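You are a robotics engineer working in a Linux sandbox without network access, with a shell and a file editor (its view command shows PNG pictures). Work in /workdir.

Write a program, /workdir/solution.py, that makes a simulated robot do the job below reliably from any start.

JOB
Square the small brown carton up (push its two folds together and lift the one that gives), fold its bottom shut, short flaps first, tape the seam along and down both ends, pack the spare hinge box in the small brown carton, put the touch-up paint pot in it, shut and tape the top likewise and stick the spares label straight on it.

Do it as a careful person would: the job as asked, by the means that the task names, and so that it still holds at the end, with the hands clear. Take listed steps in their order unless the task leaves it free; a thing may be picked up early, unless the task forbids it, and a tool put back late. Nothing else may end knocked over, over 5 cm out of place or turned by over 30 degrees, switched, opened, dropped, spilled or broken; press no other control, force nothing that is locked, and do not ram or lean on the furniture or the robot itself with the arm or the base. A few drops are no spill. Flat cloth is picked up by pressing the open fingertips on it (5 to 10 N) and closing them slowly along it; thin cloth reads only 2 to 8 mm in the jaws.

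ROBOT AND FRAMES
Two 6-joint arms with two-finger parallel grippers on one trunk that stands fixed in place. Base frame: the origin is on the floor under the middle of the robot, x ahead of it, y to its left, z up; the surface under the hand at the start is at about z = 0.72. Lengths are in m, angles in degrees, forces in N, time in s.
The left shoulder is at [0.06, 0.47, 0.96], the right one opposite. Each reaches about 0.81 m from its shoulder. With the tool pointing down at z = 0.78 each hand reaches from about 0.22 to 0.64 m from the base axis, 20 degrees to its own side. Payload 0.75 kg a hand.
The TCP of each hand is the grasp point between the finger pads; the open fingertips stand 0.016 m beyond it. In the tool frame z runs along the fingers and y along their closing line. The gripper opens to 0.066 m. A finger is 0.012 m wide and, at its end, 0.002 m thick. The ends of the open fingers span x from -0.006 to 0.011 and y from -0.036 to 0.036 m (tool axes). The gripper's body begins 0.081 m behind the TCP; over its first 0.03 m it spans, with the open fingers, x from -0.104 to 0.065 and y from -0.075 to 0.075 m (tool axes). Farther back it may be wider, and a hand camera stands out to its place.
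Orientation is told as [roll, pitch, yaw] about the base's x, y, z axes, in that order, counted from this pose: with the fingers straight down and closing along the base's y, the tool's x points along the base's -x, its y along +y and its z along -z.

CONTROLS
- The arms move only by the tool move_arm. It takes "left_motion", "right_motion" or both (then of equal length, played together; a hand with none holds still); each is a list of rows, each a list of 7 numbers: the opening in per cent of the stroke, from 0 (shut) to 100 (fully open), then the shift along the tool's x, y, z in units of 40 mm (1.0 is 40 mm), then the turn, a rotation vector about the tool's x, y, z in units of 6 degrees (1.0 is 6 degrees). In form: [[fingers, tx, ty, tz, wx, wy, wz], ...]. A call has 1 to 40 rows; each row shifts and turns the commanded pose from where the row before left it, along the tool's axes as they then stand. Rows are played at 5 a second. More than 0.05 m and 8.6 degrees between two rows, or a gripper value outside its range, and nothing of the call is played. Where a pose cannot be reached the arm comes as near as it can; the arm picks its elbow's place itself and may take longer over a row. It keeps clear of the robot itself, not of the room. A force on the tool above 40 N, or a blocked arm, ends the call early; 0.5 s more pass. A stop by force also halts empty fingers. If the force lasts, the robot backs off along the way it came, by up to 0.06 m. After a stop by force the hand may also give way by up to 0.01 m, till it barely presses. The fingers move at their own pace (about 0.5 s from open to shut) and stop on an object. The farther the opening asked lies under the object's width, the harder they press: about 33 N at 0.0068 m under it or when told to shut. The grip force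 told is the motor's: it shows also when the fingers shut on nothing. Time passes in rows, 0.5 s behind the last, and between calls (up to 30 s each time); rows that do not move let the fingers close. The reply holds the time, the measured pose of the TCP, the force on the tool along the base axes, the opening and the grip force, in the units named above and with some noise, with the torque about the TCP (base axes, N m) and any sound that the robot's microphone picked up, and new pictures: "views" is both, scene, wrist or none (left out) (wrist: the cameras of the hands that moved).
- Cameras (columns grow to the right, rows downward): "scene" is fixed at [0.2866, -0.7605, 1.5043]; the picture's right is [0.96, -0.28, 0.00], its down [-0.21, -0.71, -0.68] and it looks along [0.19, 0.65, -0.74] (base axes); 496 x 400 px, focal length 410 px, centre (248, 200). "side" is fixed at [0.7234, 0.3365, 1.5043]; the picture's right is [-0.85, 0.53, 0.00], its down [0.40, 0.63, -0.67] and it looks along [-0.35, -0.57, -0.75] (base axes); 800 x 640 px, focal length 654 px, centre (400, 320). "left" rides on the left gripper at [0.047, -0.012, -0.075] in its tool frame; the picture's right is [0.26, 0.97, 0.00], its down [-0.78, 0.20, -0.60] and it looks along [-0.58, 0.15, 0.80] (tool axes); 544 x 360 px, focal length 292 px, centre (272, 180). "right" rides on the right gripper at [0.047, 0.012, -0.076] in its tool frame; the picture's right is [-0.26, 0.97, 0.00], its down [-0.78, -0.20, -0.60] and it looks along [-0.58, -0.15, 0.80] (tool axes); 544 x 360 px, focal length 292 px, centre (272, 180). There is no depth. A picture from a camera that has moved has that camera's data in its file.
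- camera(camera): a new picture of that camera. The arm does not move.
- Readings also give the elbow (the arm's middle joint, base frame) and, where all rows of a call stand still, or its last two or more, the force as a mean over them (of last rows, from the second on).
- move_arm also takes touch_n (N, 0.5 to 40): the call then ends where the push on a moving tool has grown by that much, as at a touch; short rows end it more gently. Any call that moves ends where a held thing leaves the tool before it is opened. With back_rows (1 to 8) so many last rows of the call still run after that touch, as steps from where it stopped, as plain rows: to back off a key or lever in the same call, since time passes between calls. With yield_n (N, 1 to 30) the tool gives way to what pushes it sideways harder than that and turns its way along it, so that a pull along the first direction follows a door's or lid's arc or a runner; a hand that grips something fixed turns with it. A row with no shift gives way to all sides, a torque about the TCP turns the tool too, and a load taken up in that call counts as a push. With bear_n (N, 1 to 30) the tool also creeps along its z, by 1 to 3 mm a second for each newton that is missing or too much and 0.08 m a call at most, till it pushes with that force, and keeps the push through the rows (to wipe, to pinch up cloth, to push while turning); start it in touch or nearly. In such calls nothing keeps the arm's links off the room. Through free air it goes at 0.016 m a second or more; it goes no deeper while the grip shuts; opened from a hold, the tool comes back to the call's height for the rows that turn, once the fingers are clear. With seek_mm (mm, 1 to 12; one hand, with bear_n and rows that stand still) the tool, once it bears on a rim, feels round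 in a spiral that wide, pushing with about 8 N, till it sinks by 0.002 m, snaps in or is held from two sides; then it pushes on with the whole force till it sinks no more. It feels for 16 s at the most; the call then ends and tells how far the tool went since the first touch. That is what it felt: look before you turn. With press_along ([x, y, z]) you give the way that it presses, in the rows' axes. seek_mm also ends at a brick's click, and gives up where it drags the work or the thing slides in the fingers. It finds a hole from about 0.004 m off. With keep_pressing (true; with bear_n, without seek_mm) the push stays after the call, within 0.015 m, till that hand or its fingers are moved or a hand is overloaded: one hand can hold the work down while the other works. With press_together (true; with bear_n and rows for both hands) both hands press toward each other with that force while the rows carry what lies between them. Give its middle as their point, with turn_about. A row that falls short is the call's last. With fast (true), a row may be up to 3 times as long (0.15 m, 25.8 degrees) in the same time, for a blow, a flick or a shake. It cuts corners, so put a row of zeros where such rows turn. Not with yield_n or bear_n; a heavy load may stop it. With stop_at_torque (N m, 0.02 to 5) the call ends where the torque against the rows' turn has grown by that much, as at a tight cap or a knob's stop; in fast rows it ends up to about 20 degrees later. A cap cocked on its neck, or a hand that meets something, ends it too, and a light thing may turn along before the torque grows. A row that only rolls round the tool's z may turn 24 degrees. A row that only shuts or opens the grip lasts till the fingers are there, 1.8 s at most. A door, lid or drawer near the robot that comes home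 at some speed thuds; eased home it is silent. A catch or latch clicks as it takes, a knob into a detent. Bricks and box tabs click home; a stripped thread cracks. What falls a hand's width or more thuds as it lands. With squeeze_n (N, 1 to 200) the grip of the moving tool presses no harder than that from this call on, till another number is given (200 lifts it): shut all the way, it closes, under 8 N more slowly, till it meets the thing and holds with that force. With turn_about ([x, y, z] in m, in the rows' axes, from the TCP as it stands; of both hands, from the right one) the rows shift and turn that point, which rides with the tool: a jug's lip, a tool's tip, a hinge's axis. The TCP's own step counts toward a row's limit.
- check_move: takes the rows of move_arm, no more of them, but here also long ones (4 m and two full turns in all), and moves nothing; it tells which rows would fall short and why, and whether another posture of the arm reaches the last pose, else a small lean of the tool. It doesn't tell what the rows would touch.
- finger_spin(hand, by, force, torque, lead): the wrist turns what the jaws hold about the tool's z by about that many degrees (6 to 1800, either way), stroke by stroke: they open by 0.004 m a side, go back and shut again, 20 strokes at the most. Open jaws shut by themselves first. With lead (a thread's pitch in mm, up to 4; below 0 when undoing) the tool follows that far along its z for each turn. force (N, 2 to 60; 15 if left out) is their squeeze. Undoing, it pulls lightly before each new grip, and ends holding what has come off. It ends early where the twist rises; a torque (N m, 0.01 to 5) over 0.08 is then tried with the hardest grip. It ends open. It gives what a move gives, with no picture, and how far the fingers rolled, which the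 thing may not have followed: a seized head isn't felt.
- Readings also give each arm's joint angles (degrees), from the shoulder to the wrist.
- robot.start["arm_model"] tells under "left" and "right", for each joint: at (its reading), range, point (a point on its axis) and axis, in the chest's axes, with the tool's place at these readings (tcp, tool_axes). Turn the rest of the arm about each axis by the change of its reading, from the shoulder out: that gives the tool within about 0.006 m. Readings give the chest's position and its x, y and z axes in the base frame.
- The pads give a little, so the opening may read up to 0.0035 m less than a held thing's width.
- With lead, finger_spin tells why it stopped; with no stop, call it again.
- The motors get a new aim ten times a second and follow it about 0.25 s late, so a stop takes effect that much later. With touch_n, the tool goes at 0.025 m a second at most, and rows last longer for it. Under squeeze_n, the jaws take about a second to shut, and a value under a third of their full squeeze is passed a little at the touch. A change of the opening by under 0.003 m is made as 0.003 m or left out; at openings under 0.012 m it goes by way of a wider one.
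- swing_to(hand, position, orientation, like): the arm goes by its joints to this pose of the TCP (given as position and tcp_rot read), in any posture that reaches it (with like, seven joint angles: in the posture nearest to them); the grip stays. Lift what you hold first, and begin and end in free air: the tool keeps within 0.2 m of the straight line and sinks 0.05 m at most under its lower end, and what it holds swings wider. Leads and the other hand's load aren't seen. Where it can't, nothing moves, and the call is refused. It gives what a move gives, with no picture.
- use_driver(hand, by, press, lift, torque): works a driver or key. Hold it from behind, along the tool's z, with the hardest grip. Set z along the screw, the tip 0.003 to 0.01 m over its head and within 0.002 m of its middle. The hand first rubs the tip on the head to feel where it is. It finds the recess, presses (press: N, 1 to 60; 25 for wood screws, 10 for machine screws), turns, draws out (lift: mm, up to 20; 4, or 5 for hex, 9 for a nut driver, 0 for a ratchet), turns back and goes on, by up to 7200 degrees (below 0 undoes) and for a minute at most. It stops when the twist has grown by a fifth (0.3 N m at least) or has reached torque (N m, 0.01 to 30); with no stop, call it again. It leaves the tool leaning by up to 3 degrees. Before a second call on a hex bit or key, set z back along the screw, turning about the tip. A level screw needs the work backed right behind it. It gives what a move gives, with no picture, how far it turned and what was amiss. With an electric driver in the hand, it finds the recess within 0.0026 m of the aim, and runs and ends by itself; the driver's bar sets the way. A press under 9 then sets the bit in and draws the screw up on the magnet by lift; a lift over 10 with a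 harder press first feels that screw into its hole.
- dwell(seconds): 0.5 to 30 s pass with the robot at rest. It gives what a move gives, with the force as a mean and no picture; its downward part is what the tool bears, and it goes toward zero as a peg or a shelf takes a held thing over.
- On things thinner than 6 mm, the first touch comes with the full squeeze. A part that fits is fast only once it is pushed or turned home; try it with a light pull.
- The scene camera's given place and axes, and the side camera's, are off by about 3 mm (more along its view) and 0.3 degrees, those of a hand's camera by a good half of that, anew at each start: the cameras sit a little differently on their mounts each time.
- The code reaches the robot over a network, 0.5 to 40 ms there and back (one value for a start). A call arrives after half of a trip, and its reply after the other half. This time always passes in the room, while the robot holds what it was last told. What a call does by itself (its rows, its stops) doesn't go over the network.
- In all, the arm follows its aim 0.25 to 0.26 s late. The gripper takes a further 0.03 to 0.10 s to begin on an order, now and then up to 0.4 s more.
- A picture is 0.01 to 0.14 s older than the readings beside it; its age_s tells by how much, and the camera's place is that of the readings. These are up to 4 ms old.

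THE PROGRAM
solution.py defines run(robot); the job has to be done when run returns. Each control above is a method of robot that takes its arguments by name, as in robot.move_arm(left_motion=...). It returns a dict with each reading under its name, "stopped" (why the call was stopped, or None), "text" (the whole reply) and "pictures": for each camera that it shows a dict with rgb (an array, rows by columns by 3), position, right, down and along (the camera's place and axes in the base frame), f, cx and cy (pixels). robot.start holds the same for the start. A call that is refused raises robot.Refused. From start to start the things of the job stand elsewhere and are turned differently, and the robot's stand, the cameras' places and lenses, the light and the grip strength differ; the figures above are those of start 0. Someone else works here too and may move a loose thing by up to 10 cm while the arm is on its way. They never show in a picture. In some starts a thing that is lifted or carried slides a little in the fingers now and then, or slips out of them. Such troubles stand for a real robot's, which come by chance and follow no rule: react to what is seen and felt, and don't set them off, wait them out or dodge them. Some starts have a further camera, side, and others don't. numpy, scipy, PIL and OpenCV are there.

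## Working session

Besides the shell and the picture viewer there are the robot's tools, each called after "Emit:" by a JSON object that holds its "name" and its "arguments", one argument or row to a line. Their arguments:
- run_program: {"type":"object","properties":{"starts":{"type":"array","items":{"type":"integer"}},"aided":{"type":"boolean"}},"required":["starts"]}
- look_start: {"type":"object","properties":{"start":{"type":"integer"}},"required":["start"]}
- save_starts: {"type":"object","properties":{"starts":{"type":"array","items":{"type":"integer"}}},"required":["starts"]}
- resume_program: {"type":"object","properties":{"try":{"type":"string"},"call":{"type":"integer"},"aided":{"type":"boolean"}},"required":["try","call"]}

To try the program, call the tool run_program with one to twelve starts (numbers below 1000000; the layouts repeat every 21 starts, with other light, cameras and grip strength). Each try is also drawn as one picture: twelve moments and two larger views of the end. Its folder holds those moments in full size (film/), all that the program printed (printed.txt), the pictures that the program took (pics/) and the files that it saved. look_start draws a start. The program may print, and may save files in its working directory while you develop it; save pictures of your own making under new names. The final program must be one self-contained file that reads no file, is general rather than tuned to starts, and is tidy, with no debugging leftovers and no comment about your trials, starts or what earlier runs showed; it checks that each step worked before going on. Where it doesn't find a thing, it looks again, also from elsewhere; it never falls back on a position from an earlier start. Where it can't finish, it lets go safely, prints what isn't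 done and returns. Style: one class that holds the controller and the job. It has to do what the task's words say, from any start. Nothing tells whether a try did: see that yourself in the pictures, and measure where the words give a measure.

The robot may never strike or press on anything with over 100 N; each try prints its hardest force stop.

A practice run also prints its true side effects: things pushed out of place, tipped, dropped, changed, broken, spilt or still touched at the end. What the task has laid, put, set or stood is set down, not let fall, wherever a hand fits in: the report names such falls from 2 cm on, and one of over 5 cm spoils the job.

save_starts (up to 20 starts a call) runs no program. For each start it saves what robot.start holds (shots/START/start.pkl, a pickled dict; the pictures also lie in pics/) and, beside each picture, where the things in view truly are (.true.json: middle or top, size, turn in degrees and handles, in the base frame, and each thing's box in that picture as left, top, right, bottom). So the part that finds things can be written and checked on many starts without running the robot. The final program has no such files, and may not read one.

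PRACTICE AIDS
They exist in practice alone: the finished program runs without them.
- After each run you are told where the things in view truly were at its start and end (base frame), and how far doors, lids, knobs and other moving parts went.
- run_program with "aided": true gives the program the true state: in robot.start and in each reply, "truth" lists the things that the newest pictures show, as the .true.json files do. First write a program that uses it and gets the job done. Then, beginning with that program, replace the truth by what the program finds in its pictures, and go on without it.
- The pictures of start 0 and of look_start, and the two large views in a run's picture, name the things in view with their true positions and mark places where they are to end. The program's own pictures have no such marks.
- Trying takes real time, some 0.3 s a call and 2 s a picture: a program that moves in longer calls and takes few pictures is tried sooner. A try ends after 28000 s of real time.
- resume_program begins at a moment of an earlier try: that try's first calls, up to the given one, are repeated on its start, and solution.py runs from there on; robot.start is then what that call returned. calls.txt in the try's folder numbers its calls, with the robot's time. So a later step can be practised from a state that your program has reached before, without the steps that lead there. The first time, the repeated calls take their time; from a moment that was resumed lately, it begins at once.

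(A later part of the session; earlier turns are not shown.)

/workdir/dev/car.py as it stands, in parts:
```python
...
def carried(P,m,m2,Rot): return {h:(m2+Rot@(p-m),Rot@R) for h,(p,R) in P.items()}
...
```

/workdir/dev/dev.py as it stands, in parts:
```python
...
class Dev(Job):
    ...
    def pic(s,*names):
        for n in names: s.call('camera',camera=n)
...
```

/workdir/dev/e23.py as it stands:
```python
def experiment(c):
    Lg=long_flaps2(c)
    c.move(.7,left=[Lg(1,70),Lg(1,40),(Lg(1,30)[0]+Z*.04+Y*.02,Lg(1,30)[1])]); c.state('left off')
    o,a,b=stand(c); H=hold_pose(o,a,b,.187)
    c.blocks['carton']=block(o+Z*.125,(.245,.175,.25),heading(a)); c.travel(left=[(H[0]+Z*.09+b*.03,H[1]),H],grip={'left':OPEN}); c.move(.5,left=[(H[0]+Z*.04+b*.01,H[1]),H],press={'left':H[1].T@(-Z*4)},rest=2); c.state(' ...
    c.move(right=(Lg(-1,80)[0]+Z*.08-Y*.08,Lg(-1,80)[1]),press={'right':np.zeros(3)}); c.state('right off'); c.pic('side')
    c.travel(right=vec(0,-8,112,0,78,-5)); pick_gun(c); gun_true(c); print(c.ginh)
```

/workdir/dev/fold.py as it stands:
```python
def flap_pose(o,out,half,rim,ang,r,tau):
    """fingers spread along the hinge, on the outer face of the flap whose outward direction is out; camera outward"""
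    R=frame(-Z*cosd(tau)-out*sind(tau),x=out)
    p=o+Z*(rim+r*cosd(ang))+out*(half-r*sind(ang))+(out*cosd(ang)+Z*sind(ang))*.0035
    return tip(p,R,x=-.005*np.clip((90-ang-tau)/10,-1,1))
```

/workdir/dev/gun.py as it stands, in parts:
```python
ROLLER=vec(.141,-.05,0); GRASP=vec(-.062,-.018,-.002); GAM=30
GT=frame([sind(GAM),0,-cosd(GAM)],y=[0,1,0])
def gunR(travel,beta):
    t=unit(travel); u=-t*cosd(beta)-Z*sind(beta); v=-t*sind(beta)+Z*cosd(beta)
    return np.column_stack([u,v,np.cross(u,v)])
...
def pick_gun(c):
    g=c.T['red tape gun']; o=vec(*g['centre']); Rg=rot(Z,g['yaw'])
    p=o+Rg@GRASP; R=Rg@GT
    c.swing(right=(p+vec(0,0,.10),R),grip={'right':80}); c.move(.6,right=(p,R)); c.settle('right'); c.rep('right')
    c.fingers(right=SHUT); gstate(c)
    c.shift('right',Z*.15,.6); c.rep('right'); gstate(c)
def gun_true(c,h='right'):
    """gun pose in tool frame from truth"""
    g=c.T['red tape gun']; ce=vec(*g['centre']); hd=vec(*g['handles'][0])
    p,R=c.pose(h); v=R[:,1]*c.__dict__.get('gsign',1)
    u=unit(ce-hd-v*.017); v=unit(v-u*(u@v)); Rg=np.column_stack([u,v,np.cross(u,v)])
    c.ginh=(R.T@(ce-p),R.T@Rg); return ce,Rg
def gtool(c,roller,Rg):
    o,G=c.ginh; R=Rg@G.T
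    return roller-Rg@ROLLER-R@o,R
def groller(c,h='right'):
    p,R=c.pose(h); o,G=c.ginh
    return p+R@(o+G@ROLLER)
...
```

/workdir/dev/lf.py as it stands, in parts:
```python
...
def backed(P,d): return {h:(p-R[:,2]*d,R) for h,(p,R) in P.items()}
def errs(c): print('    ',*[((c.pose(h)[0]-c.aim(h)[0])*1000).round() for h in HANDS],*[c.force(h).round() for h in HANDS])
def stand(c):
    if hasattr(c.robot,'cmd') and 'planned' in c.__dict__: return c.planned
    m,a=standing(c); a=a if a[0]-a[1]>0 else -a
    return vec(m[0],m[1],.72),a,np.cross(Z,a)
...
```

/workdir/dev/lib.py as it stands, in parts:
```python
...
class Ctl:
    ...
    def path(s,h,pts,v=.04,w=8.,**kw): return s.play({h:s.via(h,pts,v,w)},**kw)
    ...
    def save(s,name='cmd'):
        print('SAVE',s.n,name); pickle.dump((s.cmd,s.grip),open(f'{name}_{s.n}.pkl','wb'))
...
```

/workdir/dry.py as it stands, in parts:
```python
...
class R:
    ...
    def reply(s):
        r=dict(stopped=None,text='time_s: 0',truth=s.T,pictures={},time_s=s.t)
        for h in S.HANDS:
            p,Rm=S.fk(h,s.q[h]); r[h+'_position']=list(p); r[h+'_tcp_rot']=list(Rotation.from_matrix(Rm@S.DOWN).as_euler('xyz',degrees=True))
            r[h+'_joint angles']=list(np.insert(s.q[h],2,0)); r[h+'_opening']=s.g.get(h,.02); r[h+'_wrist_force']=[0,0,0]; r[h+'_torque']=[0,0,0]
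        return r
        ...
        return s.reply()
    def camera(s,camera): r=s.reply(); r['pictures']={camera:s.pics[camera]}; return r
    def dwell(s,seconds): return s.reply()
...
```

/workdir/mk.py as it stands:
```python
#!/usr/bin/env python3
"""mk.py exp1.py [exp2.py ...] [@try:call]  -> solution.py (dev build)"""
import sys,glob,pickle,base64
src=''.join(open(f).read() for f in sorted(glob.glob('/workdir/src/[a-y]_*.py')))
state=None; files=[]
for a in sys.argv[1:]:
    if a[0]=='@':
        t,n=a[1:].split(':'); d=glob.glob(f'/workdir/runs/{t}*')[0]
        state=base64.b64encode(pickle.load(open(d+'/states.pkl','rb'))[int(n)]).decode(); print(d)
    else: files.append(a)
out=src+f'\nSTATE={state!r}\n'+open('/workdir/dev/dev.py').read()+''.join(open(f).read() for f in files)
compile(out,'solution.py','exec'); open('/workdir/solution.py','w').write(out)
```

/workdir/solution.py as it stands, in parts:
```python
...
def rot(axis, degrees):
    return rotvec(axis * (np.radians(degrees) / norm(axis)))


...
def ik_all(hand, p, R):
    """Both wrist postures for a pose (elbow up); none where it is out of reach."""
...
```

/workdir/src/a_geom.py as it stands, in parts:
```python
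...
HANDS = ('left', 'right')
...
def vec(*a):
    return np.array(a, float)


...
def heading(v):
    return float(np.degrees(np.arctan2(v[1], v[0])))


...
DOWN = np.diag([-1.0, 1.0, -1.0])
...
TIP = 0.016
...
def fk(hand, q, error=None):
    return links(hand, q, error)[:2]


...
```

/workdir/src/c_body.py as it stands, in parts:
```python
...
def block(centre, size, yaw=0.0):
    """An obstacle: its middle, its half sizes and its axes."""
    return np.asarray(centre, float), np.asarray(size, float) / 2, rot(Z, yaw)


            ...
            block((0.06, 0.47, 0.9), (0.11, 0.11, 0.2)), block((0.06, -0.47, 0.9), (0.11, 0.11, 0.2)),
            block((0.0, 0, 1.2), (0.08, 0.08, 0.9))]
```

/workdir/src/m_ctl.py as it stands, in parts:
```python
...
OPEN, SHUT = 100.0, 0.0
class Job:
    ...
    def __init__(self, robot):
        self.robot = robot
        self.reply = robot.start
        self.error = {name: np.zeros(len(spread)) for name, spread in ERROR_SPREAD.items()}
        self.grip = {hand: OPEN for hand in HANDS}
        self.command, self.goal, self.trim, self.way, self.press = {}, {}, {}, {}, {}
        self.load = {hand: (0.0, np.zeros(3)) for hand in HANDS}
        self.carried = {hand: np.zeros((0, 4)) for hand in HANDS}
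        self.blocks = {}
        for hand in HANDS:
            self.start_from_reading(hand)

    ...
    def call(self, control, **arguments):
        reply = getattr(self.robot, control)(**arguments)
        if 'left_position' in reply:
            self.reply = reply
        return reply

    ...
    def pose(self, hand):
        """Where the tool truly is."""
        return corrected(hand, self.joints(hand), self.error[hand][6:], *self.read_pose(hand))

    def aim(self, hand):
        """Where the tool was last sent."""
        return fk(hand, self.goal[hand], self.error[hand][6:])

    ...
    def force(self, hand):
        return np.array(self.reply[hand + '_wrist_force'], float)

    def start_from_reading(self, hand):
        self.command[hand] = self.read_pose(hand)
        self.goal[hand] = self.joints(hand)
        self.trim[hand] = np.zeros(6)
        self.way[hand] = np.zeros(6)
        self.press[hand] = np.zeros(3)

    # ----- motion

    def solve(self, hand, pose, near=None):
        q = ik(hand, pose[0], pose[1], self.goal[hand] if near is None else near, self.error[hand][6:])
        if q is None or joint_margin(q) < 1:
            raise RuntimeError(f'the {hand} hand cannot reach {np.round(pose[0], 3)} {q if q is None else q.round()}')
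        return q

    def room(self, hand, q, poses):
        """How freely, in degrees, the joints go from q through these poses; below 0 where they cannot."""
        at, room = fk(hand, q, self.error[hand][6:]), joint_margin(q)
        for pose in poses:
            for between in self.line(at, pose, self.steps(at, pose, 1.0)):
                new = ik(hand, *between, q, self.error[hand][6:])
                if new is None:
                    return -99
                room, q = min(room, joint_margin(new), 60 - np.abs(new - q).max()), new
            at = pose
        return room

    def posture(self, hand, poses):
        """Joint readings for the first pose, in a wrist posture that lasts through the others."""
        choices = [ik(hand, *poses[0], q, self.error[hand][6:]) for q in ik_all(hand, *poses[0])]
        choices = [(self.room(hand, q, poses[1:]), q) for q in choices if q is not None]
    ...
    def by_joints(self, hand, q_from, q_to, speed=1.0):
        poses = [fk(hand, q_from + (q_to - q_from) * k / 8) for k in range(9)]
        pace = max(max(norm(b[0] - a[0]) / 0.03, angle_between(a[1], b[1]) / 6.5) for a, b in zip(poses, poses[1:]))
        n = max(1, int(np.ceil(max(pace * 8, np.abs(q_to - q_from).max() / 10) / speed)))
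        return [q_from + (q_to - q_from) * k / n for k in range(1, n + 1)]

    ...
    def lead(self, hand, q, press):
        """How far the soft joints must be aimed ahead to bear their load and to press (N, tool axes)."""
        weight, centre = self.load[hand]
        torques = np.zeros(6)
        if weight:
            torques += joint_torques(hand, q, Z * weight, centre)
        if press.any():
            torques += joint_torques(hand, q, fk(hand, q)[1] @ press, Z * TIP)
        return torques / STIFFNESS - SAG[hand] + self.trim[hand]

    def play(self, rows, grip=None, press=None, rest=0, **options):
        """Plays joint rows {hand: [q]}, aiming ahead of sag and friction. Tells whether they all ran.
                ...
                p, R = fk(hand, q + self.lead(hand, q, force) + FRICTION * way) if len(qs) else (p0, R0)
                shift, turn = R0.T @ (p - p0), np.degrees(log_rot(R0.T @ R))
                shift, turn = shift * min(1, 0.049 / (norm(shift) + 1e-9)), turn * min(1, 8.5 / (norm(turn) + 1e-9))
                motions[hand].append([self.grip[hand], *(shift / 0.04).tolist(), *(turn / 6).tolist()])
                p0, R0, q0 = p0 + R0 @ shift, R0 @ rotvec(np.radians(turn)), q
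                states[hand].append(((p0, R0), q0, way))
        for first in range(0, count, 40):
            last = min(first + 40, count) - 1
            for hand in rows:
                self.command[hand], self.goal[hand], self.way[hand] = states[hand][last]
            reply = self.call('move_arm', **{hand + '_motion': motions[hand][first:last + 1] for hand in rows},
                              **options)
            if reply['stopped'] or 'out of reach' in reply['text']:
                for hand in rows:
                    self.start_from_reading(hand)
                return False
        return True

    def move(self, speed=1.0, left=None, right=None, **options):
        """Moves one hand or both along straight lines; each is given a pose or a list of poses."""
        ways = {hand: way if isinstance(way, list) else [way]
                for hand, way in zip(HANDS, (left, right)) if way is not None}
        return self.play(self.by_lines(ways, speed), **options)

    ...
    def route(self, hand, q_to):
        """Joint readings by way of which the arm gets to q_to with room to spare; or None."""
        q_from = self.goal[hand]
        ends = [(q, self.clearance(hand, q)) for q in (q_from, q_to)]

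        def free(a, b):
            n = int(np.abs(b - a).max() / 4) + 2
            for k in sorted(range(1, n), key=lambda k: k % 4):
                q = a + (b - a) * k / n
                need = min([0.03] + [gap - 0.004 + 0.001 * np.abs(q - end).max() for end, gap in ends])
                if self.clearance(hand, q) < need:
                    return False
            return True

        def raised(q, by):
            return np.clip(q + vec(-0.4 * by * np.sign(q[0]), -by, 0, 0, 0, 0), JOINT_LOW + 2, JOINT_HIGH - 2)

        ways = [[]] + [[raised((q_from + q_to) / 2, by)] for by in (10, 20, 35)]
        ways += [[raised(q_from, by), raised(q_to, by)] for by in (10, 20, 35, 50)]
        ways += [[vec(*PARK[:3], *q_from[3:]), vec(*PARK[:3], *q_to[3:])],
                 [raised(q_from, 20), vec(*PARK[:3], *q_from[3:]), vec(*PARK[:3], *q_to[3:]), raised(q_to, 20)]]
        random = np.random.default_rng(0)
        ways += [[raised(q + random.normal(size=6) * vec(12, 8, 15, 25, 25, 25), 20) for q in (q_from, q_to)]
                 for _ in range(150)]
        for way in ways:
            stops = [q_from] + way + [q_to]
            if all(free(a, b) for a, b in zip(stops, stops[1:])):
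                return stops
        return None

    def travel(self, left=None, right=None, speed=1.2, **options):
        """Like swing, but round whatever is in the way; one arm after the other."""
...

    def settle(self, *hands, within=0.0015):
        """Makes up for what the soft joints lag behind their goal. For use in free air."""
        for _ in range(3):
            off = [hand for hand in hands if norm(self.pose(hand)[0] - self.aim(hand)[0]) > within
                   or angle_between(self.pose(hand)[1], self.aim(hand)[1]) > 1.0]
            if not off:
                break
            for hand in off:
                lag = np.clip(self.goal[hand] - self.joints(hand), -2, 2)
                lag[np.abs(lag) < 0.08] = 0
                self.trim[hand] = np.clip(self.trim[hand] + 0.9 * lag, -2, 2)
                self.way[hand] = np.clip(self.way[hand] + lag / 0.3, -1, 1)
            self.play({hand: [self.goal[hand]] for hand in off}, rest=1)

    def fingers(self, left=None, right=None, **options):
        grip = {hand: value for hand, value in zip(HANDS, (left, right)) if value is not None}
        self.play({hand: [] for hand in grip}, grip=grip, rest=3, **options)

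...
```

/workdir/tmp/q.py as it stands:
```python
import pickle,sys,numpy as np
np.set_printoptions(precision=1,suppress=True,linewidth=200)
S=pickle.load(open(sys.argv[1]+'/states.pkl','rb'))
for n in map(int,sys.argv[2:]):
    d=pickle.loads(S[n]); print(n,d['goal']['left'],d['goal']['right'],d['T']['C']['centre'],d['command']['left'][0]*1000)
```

```bash
cd /workdir
cat >> dev/lf.py <<'E'
def long_flaps3(c,rim=.187):
    o,a,b=stand(c); print(o,a)
    def Lg(s,ang): return flap_pose(o+a*.03,b*s,.085,rim,ang,np.interp(ang,[0,90],[.066,.05]),42)
    off=lambda P,d:(P[0]+d,P[1])
    c.blocks['carton']=block(o+Z*.137,(.245,.175,.275),heading(a))
    def fold(h,s):
        c.fingers(**{h:OPEN}); c.move(.7,**{h:backed({h:c.aim(h)},.06)[h]})
        c.travel(**{h:[off(Lg(s,-20),Z*.02+b*s*.02),Lg(s,-20),Lg(s,90)]})
        P=Lg(s,90); c.move(.6,**{h:[Lg(s,t) for t in(-20,0,20,40,60,75,90)]}); c.move(**{h:P},press={h:P[1].T@(-Z*5)},rest=2); c.state(h+' folded'); errs(c)
    fold('right',-1); fold('left',1)
    return Lg
E
sed -i "s/Lg=long_flaps2(c)/Lg=long_flaps3(c)/; s/(Lg(1,30)\[0\]+Z\*.04+Y\*.02,Lg(1,30)\[1\])\])/(Lg(1,30)[0]+Z*.04+Y*.02,Lg(1,30)[1])],press={'left':np.zeros(3)})/" dev/e23.py
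python3 - <<'E'
s=open('/workdir/src/m_ctl.py').read()
s=s.replace('''            stops = [q_from] + way + [q_to]
''','''            stops = [q_from] + way + [q_to]
''')
open('/workdir/src/m_ctl.py','w').write(s)
E
./mk.py dev/gun.py dev/car.py dev/fold.py dev/lf.py dev/e23.py @036:129 && time ./dry.py | grep ERR; python3 tmp/q.py runs/040_start10 138 139
```

```text
/workdir/runs/036_start10
138 [  41.    20.9   80.9 -141.4  -55.2  117.6] [ 33.2  19.3 100.3  54.5  45.  -82.6] [0.387, -0.105, 0.846] [ 399.9   40.2 1016.3]
139 [ 52.5   5.5  89.5 -67.1  -0.8  65.4] [ 33.2  19.3 100.3  54.5  45.  -82.6] [0.385, -0.008, 0.856] [ 414.8    3.8 1211.2]
real	0m0.847s
user	0m0.774s
sys	0m0.121s
```

```bash
cd /workdir && python3 - <<'E'
s=open('/workdir/src/m_ctl.py').read()
old=s[s.index("            self.trim[hand] = np.zeros(6)\n            rows = [q for a, b in zip(stops"):s.index("    def settle(self")]
new='''            self.trim[hand] = np.zeros(6)
            self.grip[hand] = grip.get(hand, self.grip[hand])
            rows = []
            for q in [q for a, b in zip(stops, stops[1:]) for q in self.by_joints(hand, a, b, speed)] + [None]:
                last = rows[-1] if rows else self.goal[hand]
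                if q is not None and abs(q[4]) < 12 and np.abs(q - targets[hand]).max() > 0.01 \\
                        and np.abs(q - last).max() < 60:
                    continue
                jump = q is not None and (np.abs(q - last).max() > 10 * speed + 0.1 or q[4] * last[4] < 0)
                if rows and (q is None or jump):
                    if not self.play({hand: rows}, **options):
                        raise RuntimeError(f'the {hand} arm was stopped on its way')
                    rows = []
                if jump:
                    self.cross_over(hand, q)
                if q is not None:
                    rows.append(q)

    def cross_over(self, hand, q):
        """Goes by the joints where the wrist is nearly straight, since poses do not tell its posture there."""
        p, R = fk(hand, q)
        self.call('swing_to', hand=hand, position=p.tolist(), like=np.insert(q, 2, 0).tolist(),
                  orientation=Rotation.from_matrix(R @ DOWN).as_euler('xyz', degrees=True).tolist())
        self.start_from_reading(hand)
        self.command[hand] = p, R

'''
s=s.replace(old,new)
open('/workdir/src/m_ctl.py','w').write(s)
s=open('/workdir/dry.py').read()
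s=s.replace("    def camera(s","    def swing_to(s,hand,position,orientation,like):\n        s.q[hand]=np.delete(np.array(like),2); s.cmd[hand]=S.fk(hand,s.q[hand]); s.t+=2; print('swing_to',hand,s.q[hand].round()); return s.reply()\n    def camera(s")
open('/workdir/dry.py','w').write(s)
E
./mk.py dev/gun.py dev/car.py dev/fold.py dev/lf.py dev/e23.py @036:129 && ./dry.py | grep -E "ERR|swing"
```

```text
/workdir/runs/036_start10
swing_to left [  41.    5.   84. -103.  -12.   99.]
swing_to left [ 58.  12.  85. -55.  15.  60.]
```

Emit:
{"name": "resume_program", "arguments": {
  "try": "036_start10",
  "call": 129,
  "aided": true
}}

```text
start 10: the program ran to its end; ended at 297 s after 25 calls; force stops 0; side effects: spares carton back bottom is still touched; spares carton front bottom is still touched; spares gun is still touched; picture: runs/042_start10/film.png
truly, at the start (base frame, m): small brown carton middle [0.42, -0.015, 0.722], turned -85.0 degrees; spare hinge box middle [0.453, -0.429, 0.741], turned -104.0 degrees; small brown carton inside top [0.375, -0.019, 0.808], turned -85.0 degrees; touch-up paint pot middle [0.56, -0.414, 0.748], turned -125.0 degrees; spares label middle [0.587, 0.168, 0.795], turned -119.0 degrees; small brown carton back wall middle [0.436, -0.184, 0.732], turned to 178.0 degrees (shut 90.0, open 0.0); small brown carton back top flap middle [0.529, -0.175, 0.732], turned to 0.0 degrees (shut 90.0, open 0.0); small brown carton back bottom flap middle [0.342, -0.192, 0.732], turned to 0.0 degrees (shut 90.0, open 0.0); small brown carton left bottom flap middle [0.327, 0.012, 0.729], turned to 0.0 degrees (shut 90.0, open 0.0); small brown carton front bottom flap middle [0.326, -0.023, 0.722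], turned to 0.0 degrees (shut 90.0, open 0.0); small brown carton left wall middle [0.416, 0.02, 0.729], turned to 2.0 degrees (shut 90.0, open 0.0); red tape gun middle [0.434, -0.557, 0.749], turned -1.0 degrees; small brown carton left top flap middle [0.506, 0.029, 0.729], turned to 0.0 degrees (shut 90.0, open 0.0); carton leaflet middle [0.799, -0.185, 0.853], turned -92.0 degrees; small brown carton front top flap middle [0.513, -0.006, 0.722], turned to 0.0 degrees (shut 90.0, open 0.0)
truly, at the end (base frame, m): small brown carton middle [0.38, -0.15, 0.856], turned 2.0 degrees; spare hinge box middle [0.453, -0.429, 0.741], turned -104.0 degrees; small brown carton inside top [0.378, -0.064, 0.901], turned 2.0 degrees; touch-up paint pot middle [0.56, -0.414, 0.748], turned -125.0 degrees; spares label middle [0.587, 0.168, 0.795], turned -119.0 degrees; small brown carton left bottom flap middle [0.297, -0.065, 0.896], turned to 98.4 degrees (shut 90.0, open 0.0); small brown carton back bottom flap middle [0.372, -0.02, 0.906], turned to 90.5 degrees (shut 90.0, open 0.0); small brown carton left wall middle [0.254, -0.067, 0.856], turned to 91.5 degrees (shut 90.0, open 0.0); red tape gun middle [0.438, -0.557, 0.893], turned -1.0 degrees; small brown carton front bottom flap middle [0.379, -0.107, 0.906], turned to 90.4 degrees (shut 90.0, open 0.0); small brown carton back wall middle [0.371, 0.023, 0.856], turned to 88.5 degrees (shut 90.0, open 0.0); small brown carton right bottom flap middle [0.455, -0.063, 0.899], turned to 94.8 degrees (shut 90.0, open 0.0); small brown carton left top flap middle [0.254, -0.067, 0.766], turned to 0.6 degrees (shut 90.0, open 0.0); small brown carton back top flap middle [0.371, 0.027, 0.763], turned to -4.5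 degrees (shut 90.0, open 0.0); small brown carton front top flap middle [0.38, -0.143, 0.762], turned to 8.7 degrees (shut 90.0, open 0.0); small brown carton right wall middle [0.498, -0.06, 0.856], turned to 91.5 degrees (shut 90.0, open 0.0)
truly, parts that move: small brown carton back wall turns from 90 (shut) to 0 (open) degrees: 178 at the start, 88.3 to 178 on the way, 88.5 at the end; small brown carton back top flap turns from 90 (shut) to 0 (open) degrees: 0 at the start, -4.5 to 0.5 on the way, -4.5 at the end; small brown carton back bottom flap turns from 90 (shut) to 0 (open) degrees: 0 at the start, -0.6 to 90.5 on the way, 90.5 at the end; small brown carton left bottom flap turns from 90 (shut) to 0 (open) degrees: 0 at the start, 0 to 104.5 on the way, 98.4 at the end; small brown carton front bottom flap turns from 90 (shut) to 0 (open) degrees: 0 at the start, 0 to 90.5 on the way, 90.4 at the end; small brown carton left wall turns from 90 (shut) to 0 (open) degrees: 2 at the start, 2 to 91.7 on the way, 91.5 at the end; small brown carton left top flap turns from 90 (shut) to 0 (open) degrees: 0 at the start, 0 to 0.6 on the way, 0.6 at the end; small brown carton front top flap turns from 90 (shut) to 0 (open) degrees: 0 at the start, -1.3 to 8.7 on the way, 8.7 at the end
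[ 0.383 -0.057  0.72 ] [ 1.    -0.004  0.   ]
#134 right folded C[0.387, -0.139, 0.856] yaw 1.0 tilt 90 wall 88 botLRFB 98 93 84 2 top 1 1 2 0
     [ 7.  5. -1.] [11. -9.  5.] [-1.  2.  3.] [ 6. -0.  9.]
#141 left folded C[0.382, -0.146, 0.856] yaw 1.0 tilt 90 wall 88 botLRFB 98 93 90 90 top 1 1 7 -3
     [24. 18.  1.] [ 7. -9.  1.] [10.  2. 18.] [ 2. -4.  9.]
#142 left off C[0.38, -0.143, 0.856] yaw 1.0 tilt 90 wall 92 botLRFB 98 93 90 46 top 1 1 5 -1
#146 held C[0.38, -0.147, 0.856] yaw 2.0 tilt 90 wall 92 botLRFB 98 95 90 90 top 1 1 7 -3
     [1. 3. 2.] [ 6. -8.  1.] [-4. 12. 18.] [ 0. -5. 10.]
#147 right off C[0.38, -0.149, 0.856] yaw 2.0 tilt 90 wall 92 botLRFB 98 95 90 90 top 1 1 8 -4
#152  r p[ 0.372 -0.574  0.748] e[-0. -0.  1.] F[-2. -0. -6.] q[ -27.   23.  145.  145.   19. -160.] o0.0527
#153  gun ce[ 1.  2. -1.] he[ 1.  1. -1.] roller[ 0.574 -0.611  0.75 ] low 0.72 F[-1.  1. -0.] T[-0.03, 0.13, -0.08]
#154  r p[ 0.373 -0.576  0.9  ] e[ 1. -2.  3.] F[  2.  -0. -11.] q[-28. -10. 141.  39.  23. -51.] o0.0217
#154  gun ce[  2.   2. -12.] he[4. 2. 5.] roller[ 0.575 -0.611  0.91 ] low 0.843 F[  2.  -0. -11.] T[-0.08, 0.29, -0.11]
(array([-0.051,  0.02 ,  0.04 ]), array([[-0.765, -0.005, -0.644],
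       [-0.006,  1.   , -0.   ],
       [ 0.644,  0.004, -0.765]]))
```

```bash
cd /workdir
python3 - <<'E'
s=open('/workdir/src/m_ctl.py').read()
s=s.replace("fk(hand, q)[1] @ press, Z * TIP)","fk(hand, q)[1] @ press, self.point[hand])")
s=s.replace("        self.blocks = {}\n","        self.point = {hand: Z * TIP for hand in HANDS}\n        self.blocks = {}\n")
open('/workdir/src/m_ctl.py','w').write(s)
E
cat > dev/tape.py <<'E'
def gun_setup(c):
    o,G=c.ginh; c.load['right']=(5.4,o+G@vec(.01,0,0)); c.point['right']=o+G@ROLLER
    c.carried['right']=np.array([(*(o+G@vec(*p)),r) for p,r in(((.036,.009,0),.06),((.141,-.05,0),.03),((.1,-.03,0),.03),((-.13,-.018,0),.025),((-.06,-.018,0),.025))])
def gun_go(c,path,F,speed=.4,tag='',rest=0):
    """path: [(roller, beta)], F: force on the carton in base axes"""
    W=[gtool(c,p,gunR(c.t,b)) for p,b in path]
    c.move(speed,right=W,press={'right':W[-1][1].T@F},rest=rest)
    g=c.T['red tape gun']; p,R=c.pose('right'); o,G=c.ginh
    print(f"#{c.n} {tag} roller err",((groller(c)-path[-1][0])*1000).round(),'slip',((R.T@(vec(*g['centre'])-p)-o)*1000).round(),'F',c.force('right').round(),c.force('left').round(),'C',c.T['C']['centre'],c.T['C']['yaw'],c.T['C']['tilt'],c.T['C front bottom flap']['now'],c.T['C back bottom flap']['now'])
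E
cat > dev/e25.py <<'E'
def experiment(c):
    o,a,b=stand(c); c.t=-a; gun_setup(c); top=.9085; r=.012
    c.blocks['carton']=block(o+Z*.095,(.245,.175,.19),heading(a))
    P=lambda s,z:o*vec(1,1,0)+a*s+Z*z; far=.1218
    c.travel(right=[gtool(c,P(far+.05,top+.05),gunR(-a,80)),gtool(c,P(far+.03,top-.05),gunR(-a,85)),gtool(c,P(0,top+r),gunR(-a,50)),gtool(c,P(-far-r,top-.05),gunR(-a,35))],speed=.8)
    gun_go(c,[(P(far+.035,top-.05),85)],0*Z,.5,'pre'); c.settle('right'); c.pic('side'); gun_true(c); gun_setup(c)
    gun_go(c,[(P(far+r,top-.05),85)],-a*4,.3,'wall',rest=4); c.pic('side')
    gun_go(c,[(P(far+r,top-.005),80)],-a*4,.3,'up'); c.pic('side')
    gun_go(c,[(P(far+r*.7,top+r*.7),75),(P(far,top+r),68),(P(far-.03,top+r),60)],-Z*5,.3,'over'); c.pic('side')
    gun_go(c,[(P(far-.08,top+r),55)],-Z*5,.3,'top'); c.pic('side')
E
./mk.py dev/gun.py dev/car.py dev/fold.py dev/lf.py dev/tape.py dev/e25.py @042:154 && ./dry.py | grep -E "ERR|swing"
```

```text
/workdir/runs/042_start10
ERROR ['experiment:842', 'gun_setup:833'] AttributeError("'Dev' object has no attribute 'ginh'")
```

```bash
cd /workdir && sed -i 's/c.t=-a; gun_setup(c)/c.t=-a; gun_true(c); gun_setup(c)/' dev/e25.py && ./mk.py dev/gun.py dev/car.py dev/fold.py dev/lf.py dev/tape.py dev/e25.py @042:154 && ./dry.py | grep -E "ERR|swing"
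```

```text
/workdir/runs/042_start10
ERROR ['experiment:845', 'travel:539', 'posture:396'] RuntimeError('the right hand cannot reach [ 0.543 -0.054  1.168] []')
```

```bash
cd /workdir && sed -i 's/gtool(c,P(far+.05,top+.05),gunR(-a,80))/gtool(c,P(far+.06,top+.03),gunR(-a,62))/' dev/e25.py && ./mk.py dev/gun.py dev/car.py dev/fold.py dev/lf.py dev/tape.py dev/e25.py @042:154 && ./dry.py | grep -E "ERR|swing"
```

```text
/workdir/runs/042_start10
ERROR ['experiment:845', 'travel:539', 'posture:396'] RuntimeError('the right hand cannot reach [ 0.488 -0.055  1.136] [(-79, array([33., 19., 67., 45., 50., 99.])), (-273, array([  33.,   19.,   67., -135.,  -52.,  -81.]))]')
```

```bash
cd /workdir && cat > tmp/g1.py <<'E'
import sys; sys.path.insert(0,'/workdir')
exec(open('/workdir/solution.py').read())
class C: pass
c=C(); c.ginh=(vec(-0.051,0.02,0.04),np.array([[-0.765,-0.005,-0.644],[-0.006,1,0],[0.644,0.004,-0.765]]))
for psi,cx,cy in((0,.376,-.063),(-15,.376,-.063),(-15,.376,-.1),(-25,.376,-.08)):
  a=rot(Z,psi)@X; o=vec(cx,cy,0)
  for top in(.9085,.825):
    print(psi,cx,cy,top)
    for s,z,b in((.134,-.05,87),(.134,0,80),(.1,.012,65),(0,.012,55),(-.12,.012,50),(-.134,-.05,45),(-.134,-.05,30)):
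        p,R=gtool(c,o+a*s+Z*(top+z),gunR(-a,b)); q=ik_all('right',p,R)
        print('   ',s,b,p.round(2),q[0].round() if q else None)
E
python3 tmp/g1.py | head -50
```

```text
0 0.376 -0.063 0.9085
    0.134 87 [ 0.53 -0.06  1.07] [ 29.  37.  47.  44.  70. 112.]
    0.134 80 [ 0.5  -0.06  1.12] [ 31.  29.  52.  40.  67. 111.]
    0.1 65 [ 0.42 -0.06  1.12] [ 40.   7.  86.  36.  43. 101.]
    0 55 [ 0.28 -0.06  1.11] [ 60. -11. 112.   9.  21. 126.]
    -0.12 50 [ 0.15 -0.06  1.1 ] [  89.  -18.  121.  -54.   30. -164.]
    -0.134 45 [ 0.12 -0.06  1.02] [  98.  -11.  132.  -86.   34. -128.]
    -0.134 30 [ 0.08 -0.06  0.99] [ 110.   -0.  135. -100.   53. -114.]
0 0.376 -0.063 0.825
    0.134 87 [ 0.53 -0.06  0.98] [ 29.  38.  61.  49.  60. 100.]
    0.134 80 [ 0.5  -0.06  1.03] [31. 28. 69. 46. 55. 99.]
    0.1 65 [ 0.42 -0.06  1.04] [40. 10. 98. 50. 32. 84.]
    0 55 [ 0.28 -0.06  1.02] [ 60.  -6. 123.  37.   6.  98.]
    -0.12 50 [ 0.15 -0.06  1.01] [  89.  -11.  132.  -86.   24. -127.]
    -0.134 45 [ 0.12 -0.06  0.94] [  98.    1.  139. -113.   37.  -95.]
    -0.134 30 [ 0.08 -0.06  0.9 ] [ 110.   15.  138. -112.   58.  -93.]
-15 0.376 -0.063 0.9085
    0.134 87 [ 0.52 -0.1   1.07] [ 28.  23.  70.  41.  54. 117.]
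    0.134 80 [ 0.5  -0.09  1.12] [ 32.  17.  70.  34.  53. 121.]
    0.1 65 [ 0.42 -0.07  1.12] [ 45.   3.  91.  15.  33. 130.]
    0 55 [ 0.29 -0.04  1.11] [  69.   -5.  106.  -38.   29. -177.]
    -0.12 50 [ 0.15 -0.    1.1 ] [  94.   -2.  104.  -62.   47. -148.]
    -0.134 45 [0.13 0.01 1.02] [ 100.    6.  111.  -77.   49. -129.]
    -0.134 30 [0.09 0.02 0.99] [ 108.   17.  109.  -87.   62. -124.]
-15 0.376 -0.063 0.825
    0.134 87 [ 0.52 -0.1   0.98] [ 28.  27.  81.  50.  44. 103.]
    0.134 80 [ 0.5  -0.09  1.03] [ 32.  19.  84.  43.  40. 108.]
    0.1 65 [ 0.42 -0.07  1.04] [ 45.   6. 104.  26.  18. 117.]
    0 55 [ 0.29 -0.04  1.02] [  69.   -0.  117.  -68.   19. -144.]
    -0.12 50 [ 0.15 -0.    1.01] [  94.    4.  115.  -77.   42. -127.]
    -0.134 45 [0.13 0.01 0.94] [ 100.   15.  117.  -90.   47. -109.]
    -0.134 30 [0.09 0.02 0.9 ] [ 108.   28.  112.  -94.   62. -109.]
-15 0.376 -0.1 0.9085
    0.134 87 [ 0.52 -0.14  1.07] [ 24.  20.  75.  44.  55. 111.]
    0.134 80 [ 0.5  -0.13  1.12] [ 28.  13.  76.  37.  54. 115.]
    0.1 65 [ 0.42 -0.11  1.12] [ 41.  -2.  97.  21.  33. 122.]
    0 55 [ 0.29 -0.07  1.11] [ 67. -12. 112. -35.  27. 179.]
    -0.12 50 [ 0.15 -0.04  1.1 ] [  95.   -8.  112.  -62.   47. -147.]
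    -0.134 45 [ 0.13 -0.03  1.02] [ 101.   -0.  119.  -78.   50. -127.]
    -0.134 30 [ 0.09 -0.02  0.99] [ 110.   12.  118.  -87.   64. -121.]
-15 0.376 -0.1 0.825
    0.134 87 [ 0.52 -0.14  0.98] [24. 24. 86. 53. 46. 98.]
    0.134 80 [ 0.5  -0.13  1.03] [ 28.  15.  89.  46.  42. 102.]
    0.1 65 [ 0.42 -0.11  1.04] [ 41.   1. 109.  37.  19. 105.]
    0 55 [ 0.29 -0.07  1.02] [  67.   -7.  124.  -70.   16. -144.]
    -0.12 50 [ 0.15 -0.04  1.01] [  95.   -2.  122.  -78.   42. -125.]
    -0.134 45 [ 0.13 -0.03  0.94] [ 101.   10.  125.  -92.   48. -105.]
    -0.134 30 [ 0.09 -0.02  0.9 ] [ 110.   24.  120.  -94.   64. -104.]
-25 0.376 -0.08 0.9085
    0.134 87 [ 0.52 -0.14  1.07] [ 27.  14.  84.  39.  45. 121.]
```

```bash
cd /workdir && cat > tmp/mast.py <<'E'
import sys; sys.path.insert(0,'/workdir')
exec(open('/workdir/solution.py').read())
import json
from PIL import Image
j=json.load(open('runs/033_start10/pics/134_side.json')); print({k:j[k] for k in j if k not in('text',)})
im=np.array(Image.open('runs/033_start10/pics/134_side.png'))
Image.fromarray(im[:260,560:800]).resize((720,780)).save('tmp/m.png')
E
python3 tmp/mast.py | cut -c1-600
```

```text
{'position': [1.1258, 0.4012, 1.777], 'right': [-0.6051, 0.7962, 0.0], 'down': [0.5914, 0.4494, -0.6695], 'along': [-0.5331, -0.4051, -0.7428], 'f': 879.2, 'cx': 400.0, 'cy': 320.0, 'age_s': 0.033}
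```

View /workdir/tmp/m.png

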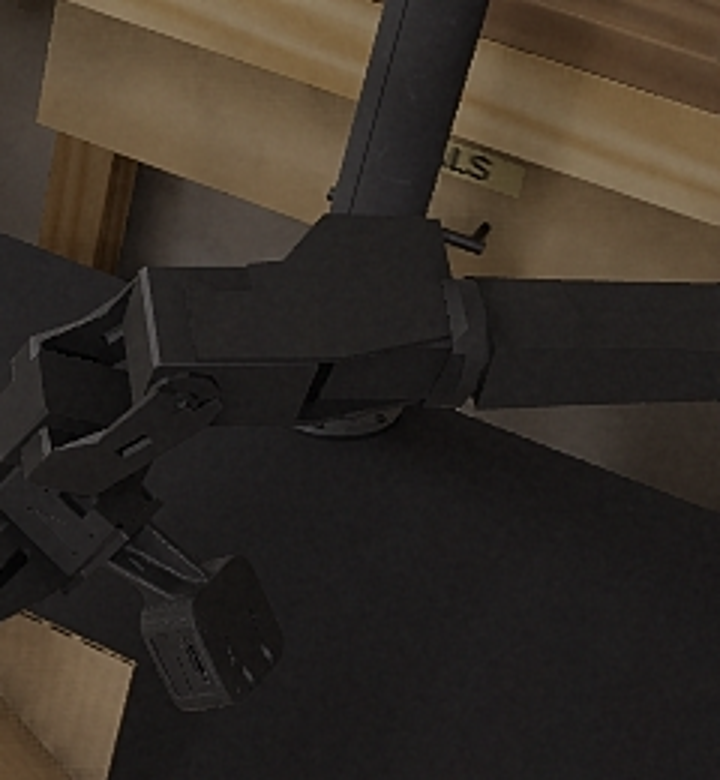

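```bash
cd /workdir
sed -i 's/block((0.0, 0, 1.2), (0.08, 0.08, 0.9))/block((-0.21, 0, 1.2), (0.08, 0.08, 0.9))/' src/c_body.py
sed -i "s/GT=frame(\[sind(GAM),0,-cosd(GAM)\],y=\[0,1,0\])/GT=frame([sind(GAM),0,-cosd(GAM)],y=[0,-1,0])/; s/v=R\[:,1\]\*c.__dict__.get('gsign',1)/v=-R[:,1]/; s/c.swing(right=(p+vec(0,0,.10),R),grip/c.travel(right=[(p+vec(0,0,.10),R),(p,R),(p+vec(0,0,.15),R)],grip/" dev/gun.py
sed -i 's/c.t=-a; gun_true(c)/c.t=-a; pick_gun(c); gun_true(c)/' dev/e25.py
python3 - <<'E'
s=open('/workdir/dev/gun.py').read()
s=s.replace('''    """gun pose in tool frame from truth"""
''','''    """gun pose in tool frame from truth"""
    if hasattr(c.robot,'cmd'): F=np.diag([-1.,-1,1]); c.ginh=(F@vec(-0.051,0.02,0.04),F@np.array([[-0.765,-0.005,-0.644],[-0.006,1,0],[0.644,0.004,-0.765]])); return
''')
open('/workdir/dev/gun.py','w').write(s)
E
./mk.py dev/gun.py dev/car.py dev/fold.py dev/lf.py dev/tape.py dev/e25.py @042:149 && ./dry.py | grep -E "ERR|swing"; sed -n 147,151p runs/042_start10/calls.txt
```

```text
/workdir/runs/042_start10
147 284.1 s move_arm
148 284.1 s camera
149 287.5 s move_arm
150 290.2 s move_arm
151 292.0 s move_arm
```

Emit:
{"name": "resume_program", "arguments": {
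  "try": "042_start10",
  "call": 149,
  "aided": true
}}

```text
start 10: the program ran to its end; ended at 322 s after 20 calls; force stops 4, the hardest at 40 N; side effects: spares carton back bottom is still touched; spares carton front bottom is still touched; spares gun is still touched; picture: runs/043_start10/film.png
truly, at the start (base frame, m): small brown carton middle [0.42, -0.015, 0.722], turned -85.0 degrees; spare hinge box middle [0.453, -0.429, 0.741], turned -104.0 degrees; small brown carton inside top [0.375, -0.019, 0.808], turned -85.0 degrees; touch-up paint pot middle [0.56, -0.414, 0.748], turned -125.0 degrees; spares label middle [0.587, 0.168, 0.795], turned -119.0 degrees; small brown carton back wall middle [0.436, -0.184, 0.732], turned to 178.0 degrees (shut 90.0, open 0.0); small brown carton back top flap middle [0.529, -0.175, 0.732], turned to 0.0 degrees (shut 90.0, open 0.0); small brown carton back bottom flap middle [0.342, -0.192, 0.732], turned to 0.0 degrees (shut 90.0, open 0.0); small brown carton left bottom flap middle [0.327, 0.012, 0.729], turned to 0.0 degrees (shut 90.0, open 0.0); small brown carton front bottom flap middle [0.326, -0.023, 0.722], turned to 0.0 degrees (shut 90.0, open 0.0); small brown carton left wall middle [0.416, 0.02, 0.729], turned to 2.0 degrees (shut 90.0, open 0.0); red tape gun middle [0.434, -0.557, 0.749], turned -1.0 degrees; small brown carton left top flap middle [0.506, 0.029, 0.729], turned to 0.0 degrees (shut 90.0, open 0.0); carton leaflet middle [0.799, -0.185, 0.853], turned -92.0 degrees; small brown carton front top flap middle [0.513, -0.006, 0.722], turned to 0.0 degrees (shut 90.0, open 0.0)
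truly, at the end (base frame, m): small brown carton middle [0.378, -0.153, 0.856], turned 1.0 degrees; spare hinge box middle [0.453, -0.429, 0.741], turned -104.0 degrees; small brown carton inside top [0.376, -0.066, 0.901], turned 1.0 degrees; touch-up paint pot middle [0.56, -0.414, 0.748], turned -125.0 degrees; spares label middle [0.587, 0.168, 0.795], turned -119.0 degrees; small brown carton left bottom flap middle [0.295, -0.067, 0.897], turned to 98.4 degrees (shut 90.0, open 0.0); small brown carton back bottom flap middle [0.371, -0.023, 0.908], turned to 89.1 degrees (shut 90.0, open 0.0); small brown carton left wall middle [0.252, -0.069, 0.856], turned to 91.4 degrees (shut 90.0, open 0.0); red tape gun middle [0.547, -0.063, 0.932], turned -67.0 degrees; small brown carton front bottom flap middle [0.377, -0.11, 0.907], turned to 89.3 degrees (shut 90.0, open 0.0); small brown carton right bottom flap middle [0.452, -0.066, 0.9], turned to 93.1 degrees (shut 90.0, open 0.0); small brown carton back wall middle [0.37, 0.02, 0.856], turned to 88.6 degrees (shut 90.0, open 0.0); small brown carton right wall middle [0.495, -0.063, 0.856], turned to 91.4 degrees (shut 90.0, open 0.0); small brown carton left top flap middle [0.252, -0.069, 0.766], turned to 0.5 degrees (shut 90.0, open 0.0); small brown carton back top flap middle [0.37, 0.023, 0.763], turned to -2.2 degrees (shut 90.0, open 0.0); small brown carton right top flap middle [0.494, -0.063, 0.766], turned to 1.5 degrees (shut 90.0, open 0.0)
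truly, parts that move: small brown carton back wall turns from 90 (shut) to 0 (open) degrees: 178 at the start, 88.3 to 178 on the way, 88.6 at the end; small brown carton back top flap turns from 90 (shut) to 0 (open) degrees: 0 at the start, -4.7 to 0.5 on the way, -2.2 at the end; small brown carton back bottom flap turns from 90 (shut) to 0 (open) degrees: 0 at the start, -0.1 to 90.5 on the way, 89.1 at the end; small brown carton left bottom flap turns from 90 (shut) to 0 (open) degrees: 0 at the start, 0 to 98.5 on the way, 98.4 at the end; small brown carton front bottom flap turns from 90 (shut) to 0 (open) degrees: 0 at the start, 0 to 90.5 on the way, 89.3 at the end; small brown carton left wall turns from 90 (shut) to 0 (open) degrees: 2 at the start, 2 to 91.7 on the way, 91.4 at the end; small brown carton left top flap turns from 90 (shut) to 0 (open) degrees: 0 at the start, 0 to 0.6 on the way, 0.5 at the end; small brown carton front top flap turns from 90 (shut) to 0 (open) degrees: 0 at the start, -0.7 to 9.1 on the way, 8.2 at the end
#152  r p[ 0.372 -0.574  0.747] e[ 0.  0. -0.] F[-2. -1. -6.] q[-27.  23. 145. 145.  19.  21.] o0.0527
#153  gun ce[-0.  1. -0.] he[0. 1. 0.] roller[ 0.575 -0.61   0.749] low 0.72 F[-1.  1. -2.] T[0.0, 0.1, -0.09]
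#154  r p[ 0.373 -0.576  0.9  ] e[ 1. -2.  3.] F[  0.   0. -10.] q[-28. -10. 141.  39.  23. 130.] o0.0217
#154  gun ce[-0.  2. -1.] he[ 0.  2. -1.] roller[ 0.575 -0.612  0.908] low 0.869 F[  0.   0. -10.] T[-0.09, 0.27, -0.12]
#157 pre roller err [ 1.  2. 15.] slip [ 1. -1. -8.] F [-17.  -8.  -9.] [-2.  4. 16.] C [0.381, -0.151, 0.856] 2.0 90 90.4 90.5
#162 STOP stopped in row 4 (right hand): the force on the tool passed its limit at 40 N (the reading
#162 wall roller err [  1.  -1. -33.] slip [ 1. -0. -9.] F [-15.  -7.  -7.] [-0.  0.  3.] C [0.381, -0.151, 0.856] 2.0 90 90.4 90.5
#164 STOP stopped in row 3 (right hand): the force on the tool passed its limit at 40 N (the reading
#164 up roller err [  1.  -3. -88.] slip [ 1. -1. -8.] F [-14.  -8.  -8.] [-1.  1.  3.] C [0.381, -0.151, 0.856] 2.0 90 90.1 90.2
#166 STOP stopped in row 4 (right hand): the force on the tool passed its limit at 40 N (the reading
#166 over roller err [  43.   -6. -115.] slip [ 2. -1. -8.] F [-14.  -7.  -7.] [-2.  2.  2.] C [0.381, -0.151, 0.856] 2.0 90 89.7 89.7
#168 STOP stopped in row 4 (right hand): the force on the tool passed its limit at 40 N (the reading
#168 top roller err [  89.   -7. -137.] slip [ 1. -1. -9.] F [-13.  -7.  -5.] [-1.  3.  2.] C [0.378, -0.153, 0.856] 1.0 90 89.4 89.1
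```

```bash
cd /workdir
python3 - <<'E'
s=open('/workdir/src/m_ctl.py').read()
s=s.replace("""                for hand in rows:
                    self.start_from_reading(hand)
                return False""","""                for hand in HANDS if reply['stopped'] else rows:
                    self.start_from_reading(hand)
                return False""")
open('/workdir/src/m_ctl.py','w').write(s)
s=open('/workdir/dev/gun.py').read()
s=s.replace("GRASP=vec(-.062,-.018,-.002); GAM=30","GRASP=vec(-.055,-.018,-.002); GAM=10")
a=s.index("    if hasattr(c.robot,'cmd'): F="); b=s.index("\n",a)
s=s[:a]+"    if hasattr(c.robot,'cmd'): c.ginh=(-GT.T@GRASP,GT.T); return"+s[b:]
open('/workdir/dev/gun.py','w').write(s)
E
cat > tmp/g1.py <<'E'
exec(open('/workdir/solution.py').read())
class C: pass
c=C(); c.ginh=(-GT.T@GRASP,GT.T)
for psi,cx,cy in((0,.376,-.063),(-15,.37,-.09)):
  a=rot(Z,psi)@X; o=vec(cx,cy,0)
  for top in(.9085,.825):
    print(psi,cx,cy,top)
    for s,z,b in((.134,-.05,87),(.134,0,80),(0,.012,55),(-.134,-.05,45),(-.134,-.05,70)):
        p,R=gtool(c,o+a*s+Z*(top+z),gunR(-a,b)); q=ik_all('right',p,R)
        print('   ',s,b,p.round(2),q[0].round() if q else None)
E
./mk.py dev/gun.py dev/car.py dev/fold.py dev/lf.py dev/tape.py dev/e25.py @042:149 && ./dry.py | grep -E "ERR|swing"; python3 tmp/g1.py
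```

```text
/workdir/runs/042_start10
swing_to right [  5.  13.  97. -47. -13. 105.]
0 0.376 -0.063 0.9085
    0.134 87 [ 0.53 -0.06  1.06] [  24.   36.   68.   86.   64. -105.]
    0.134 80 [ 0.51 -0.06  1.11] [  26.   28.   72.   84.   61. -107.]
    0 55 [ 0.29 -0.06  1.1 ] [  45.   -5.  122.  110.   41. -158.]
    -0.134 45 [ 0.13 -0.06  1.02] [ 79.  -9. 146. 174.  41. 139.]
    -0.134 70 [ 0.21 -0.06  1.05] [  58.   -9.  136.  129.   38. -161.]
0 0.376 -0.063 0.825
    0.134 87 [ 0.53 -0.06  0.97] [  24.   43.   74.   92.   63. -118.]
    0.134 80 [ 0.51 -0.06  1.02] [  26.   33.   80.   92.   61. -122.]
    0 55 [ 0.29 -0.06  1.02] [  45.    5.  130.  125.   49. -179.]
    -0.134 45 [ 0.13 -0.06  0.94] [ 79.  11. 149. 176.  63. 136.]
    -0.134 70 [ 0.21 -0.06  0.97] [ 58.   5. 142. 143.  52. 179.]
-15 0.37 -0.09 0.9085
    0.134 87 [ 0.52 -0.13  1.06] [  20.   21.   94.   96.   53. -117.]
    0.134 80 [ 0.5  -0.12  1.11] [  23.   14.   95.   93.   50. -116.]
    0 55 [ 0.29 -0.07  1.1 ] [ 54. -11. 128. 141.  24. 179.]
    -0.134 45 [ 0.13 -0.02  1.02] [  91.   -1.  137. -146.   44.  111.]
    -0.134 70 [ 0.21 -0.04  1.05] [ 71.  -9. 136. 179.  27. 161.]
-15 0.37 -0.09 0.825
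    0.134 87 [ 0.52 -0.13  0.97] [  20.   29.   99.  105.   56. -133.]
    0.134 80 [ 0.5  -0.12  1.02] [  23.   20.  102.  104.   52. -134.]
    0 55 [ 0.29 -0.07  1.02] [ 54.   0. 136. 157.  40. 161.]
    -0.134 45 [ 0.13 -0.02  0.94] [  91.   15.  140. -153.   60.  124.]
    -0.134 70 [ 0.21 -0.04  0.97] [ 71.   5. 141. 179.  47. 160.]
```

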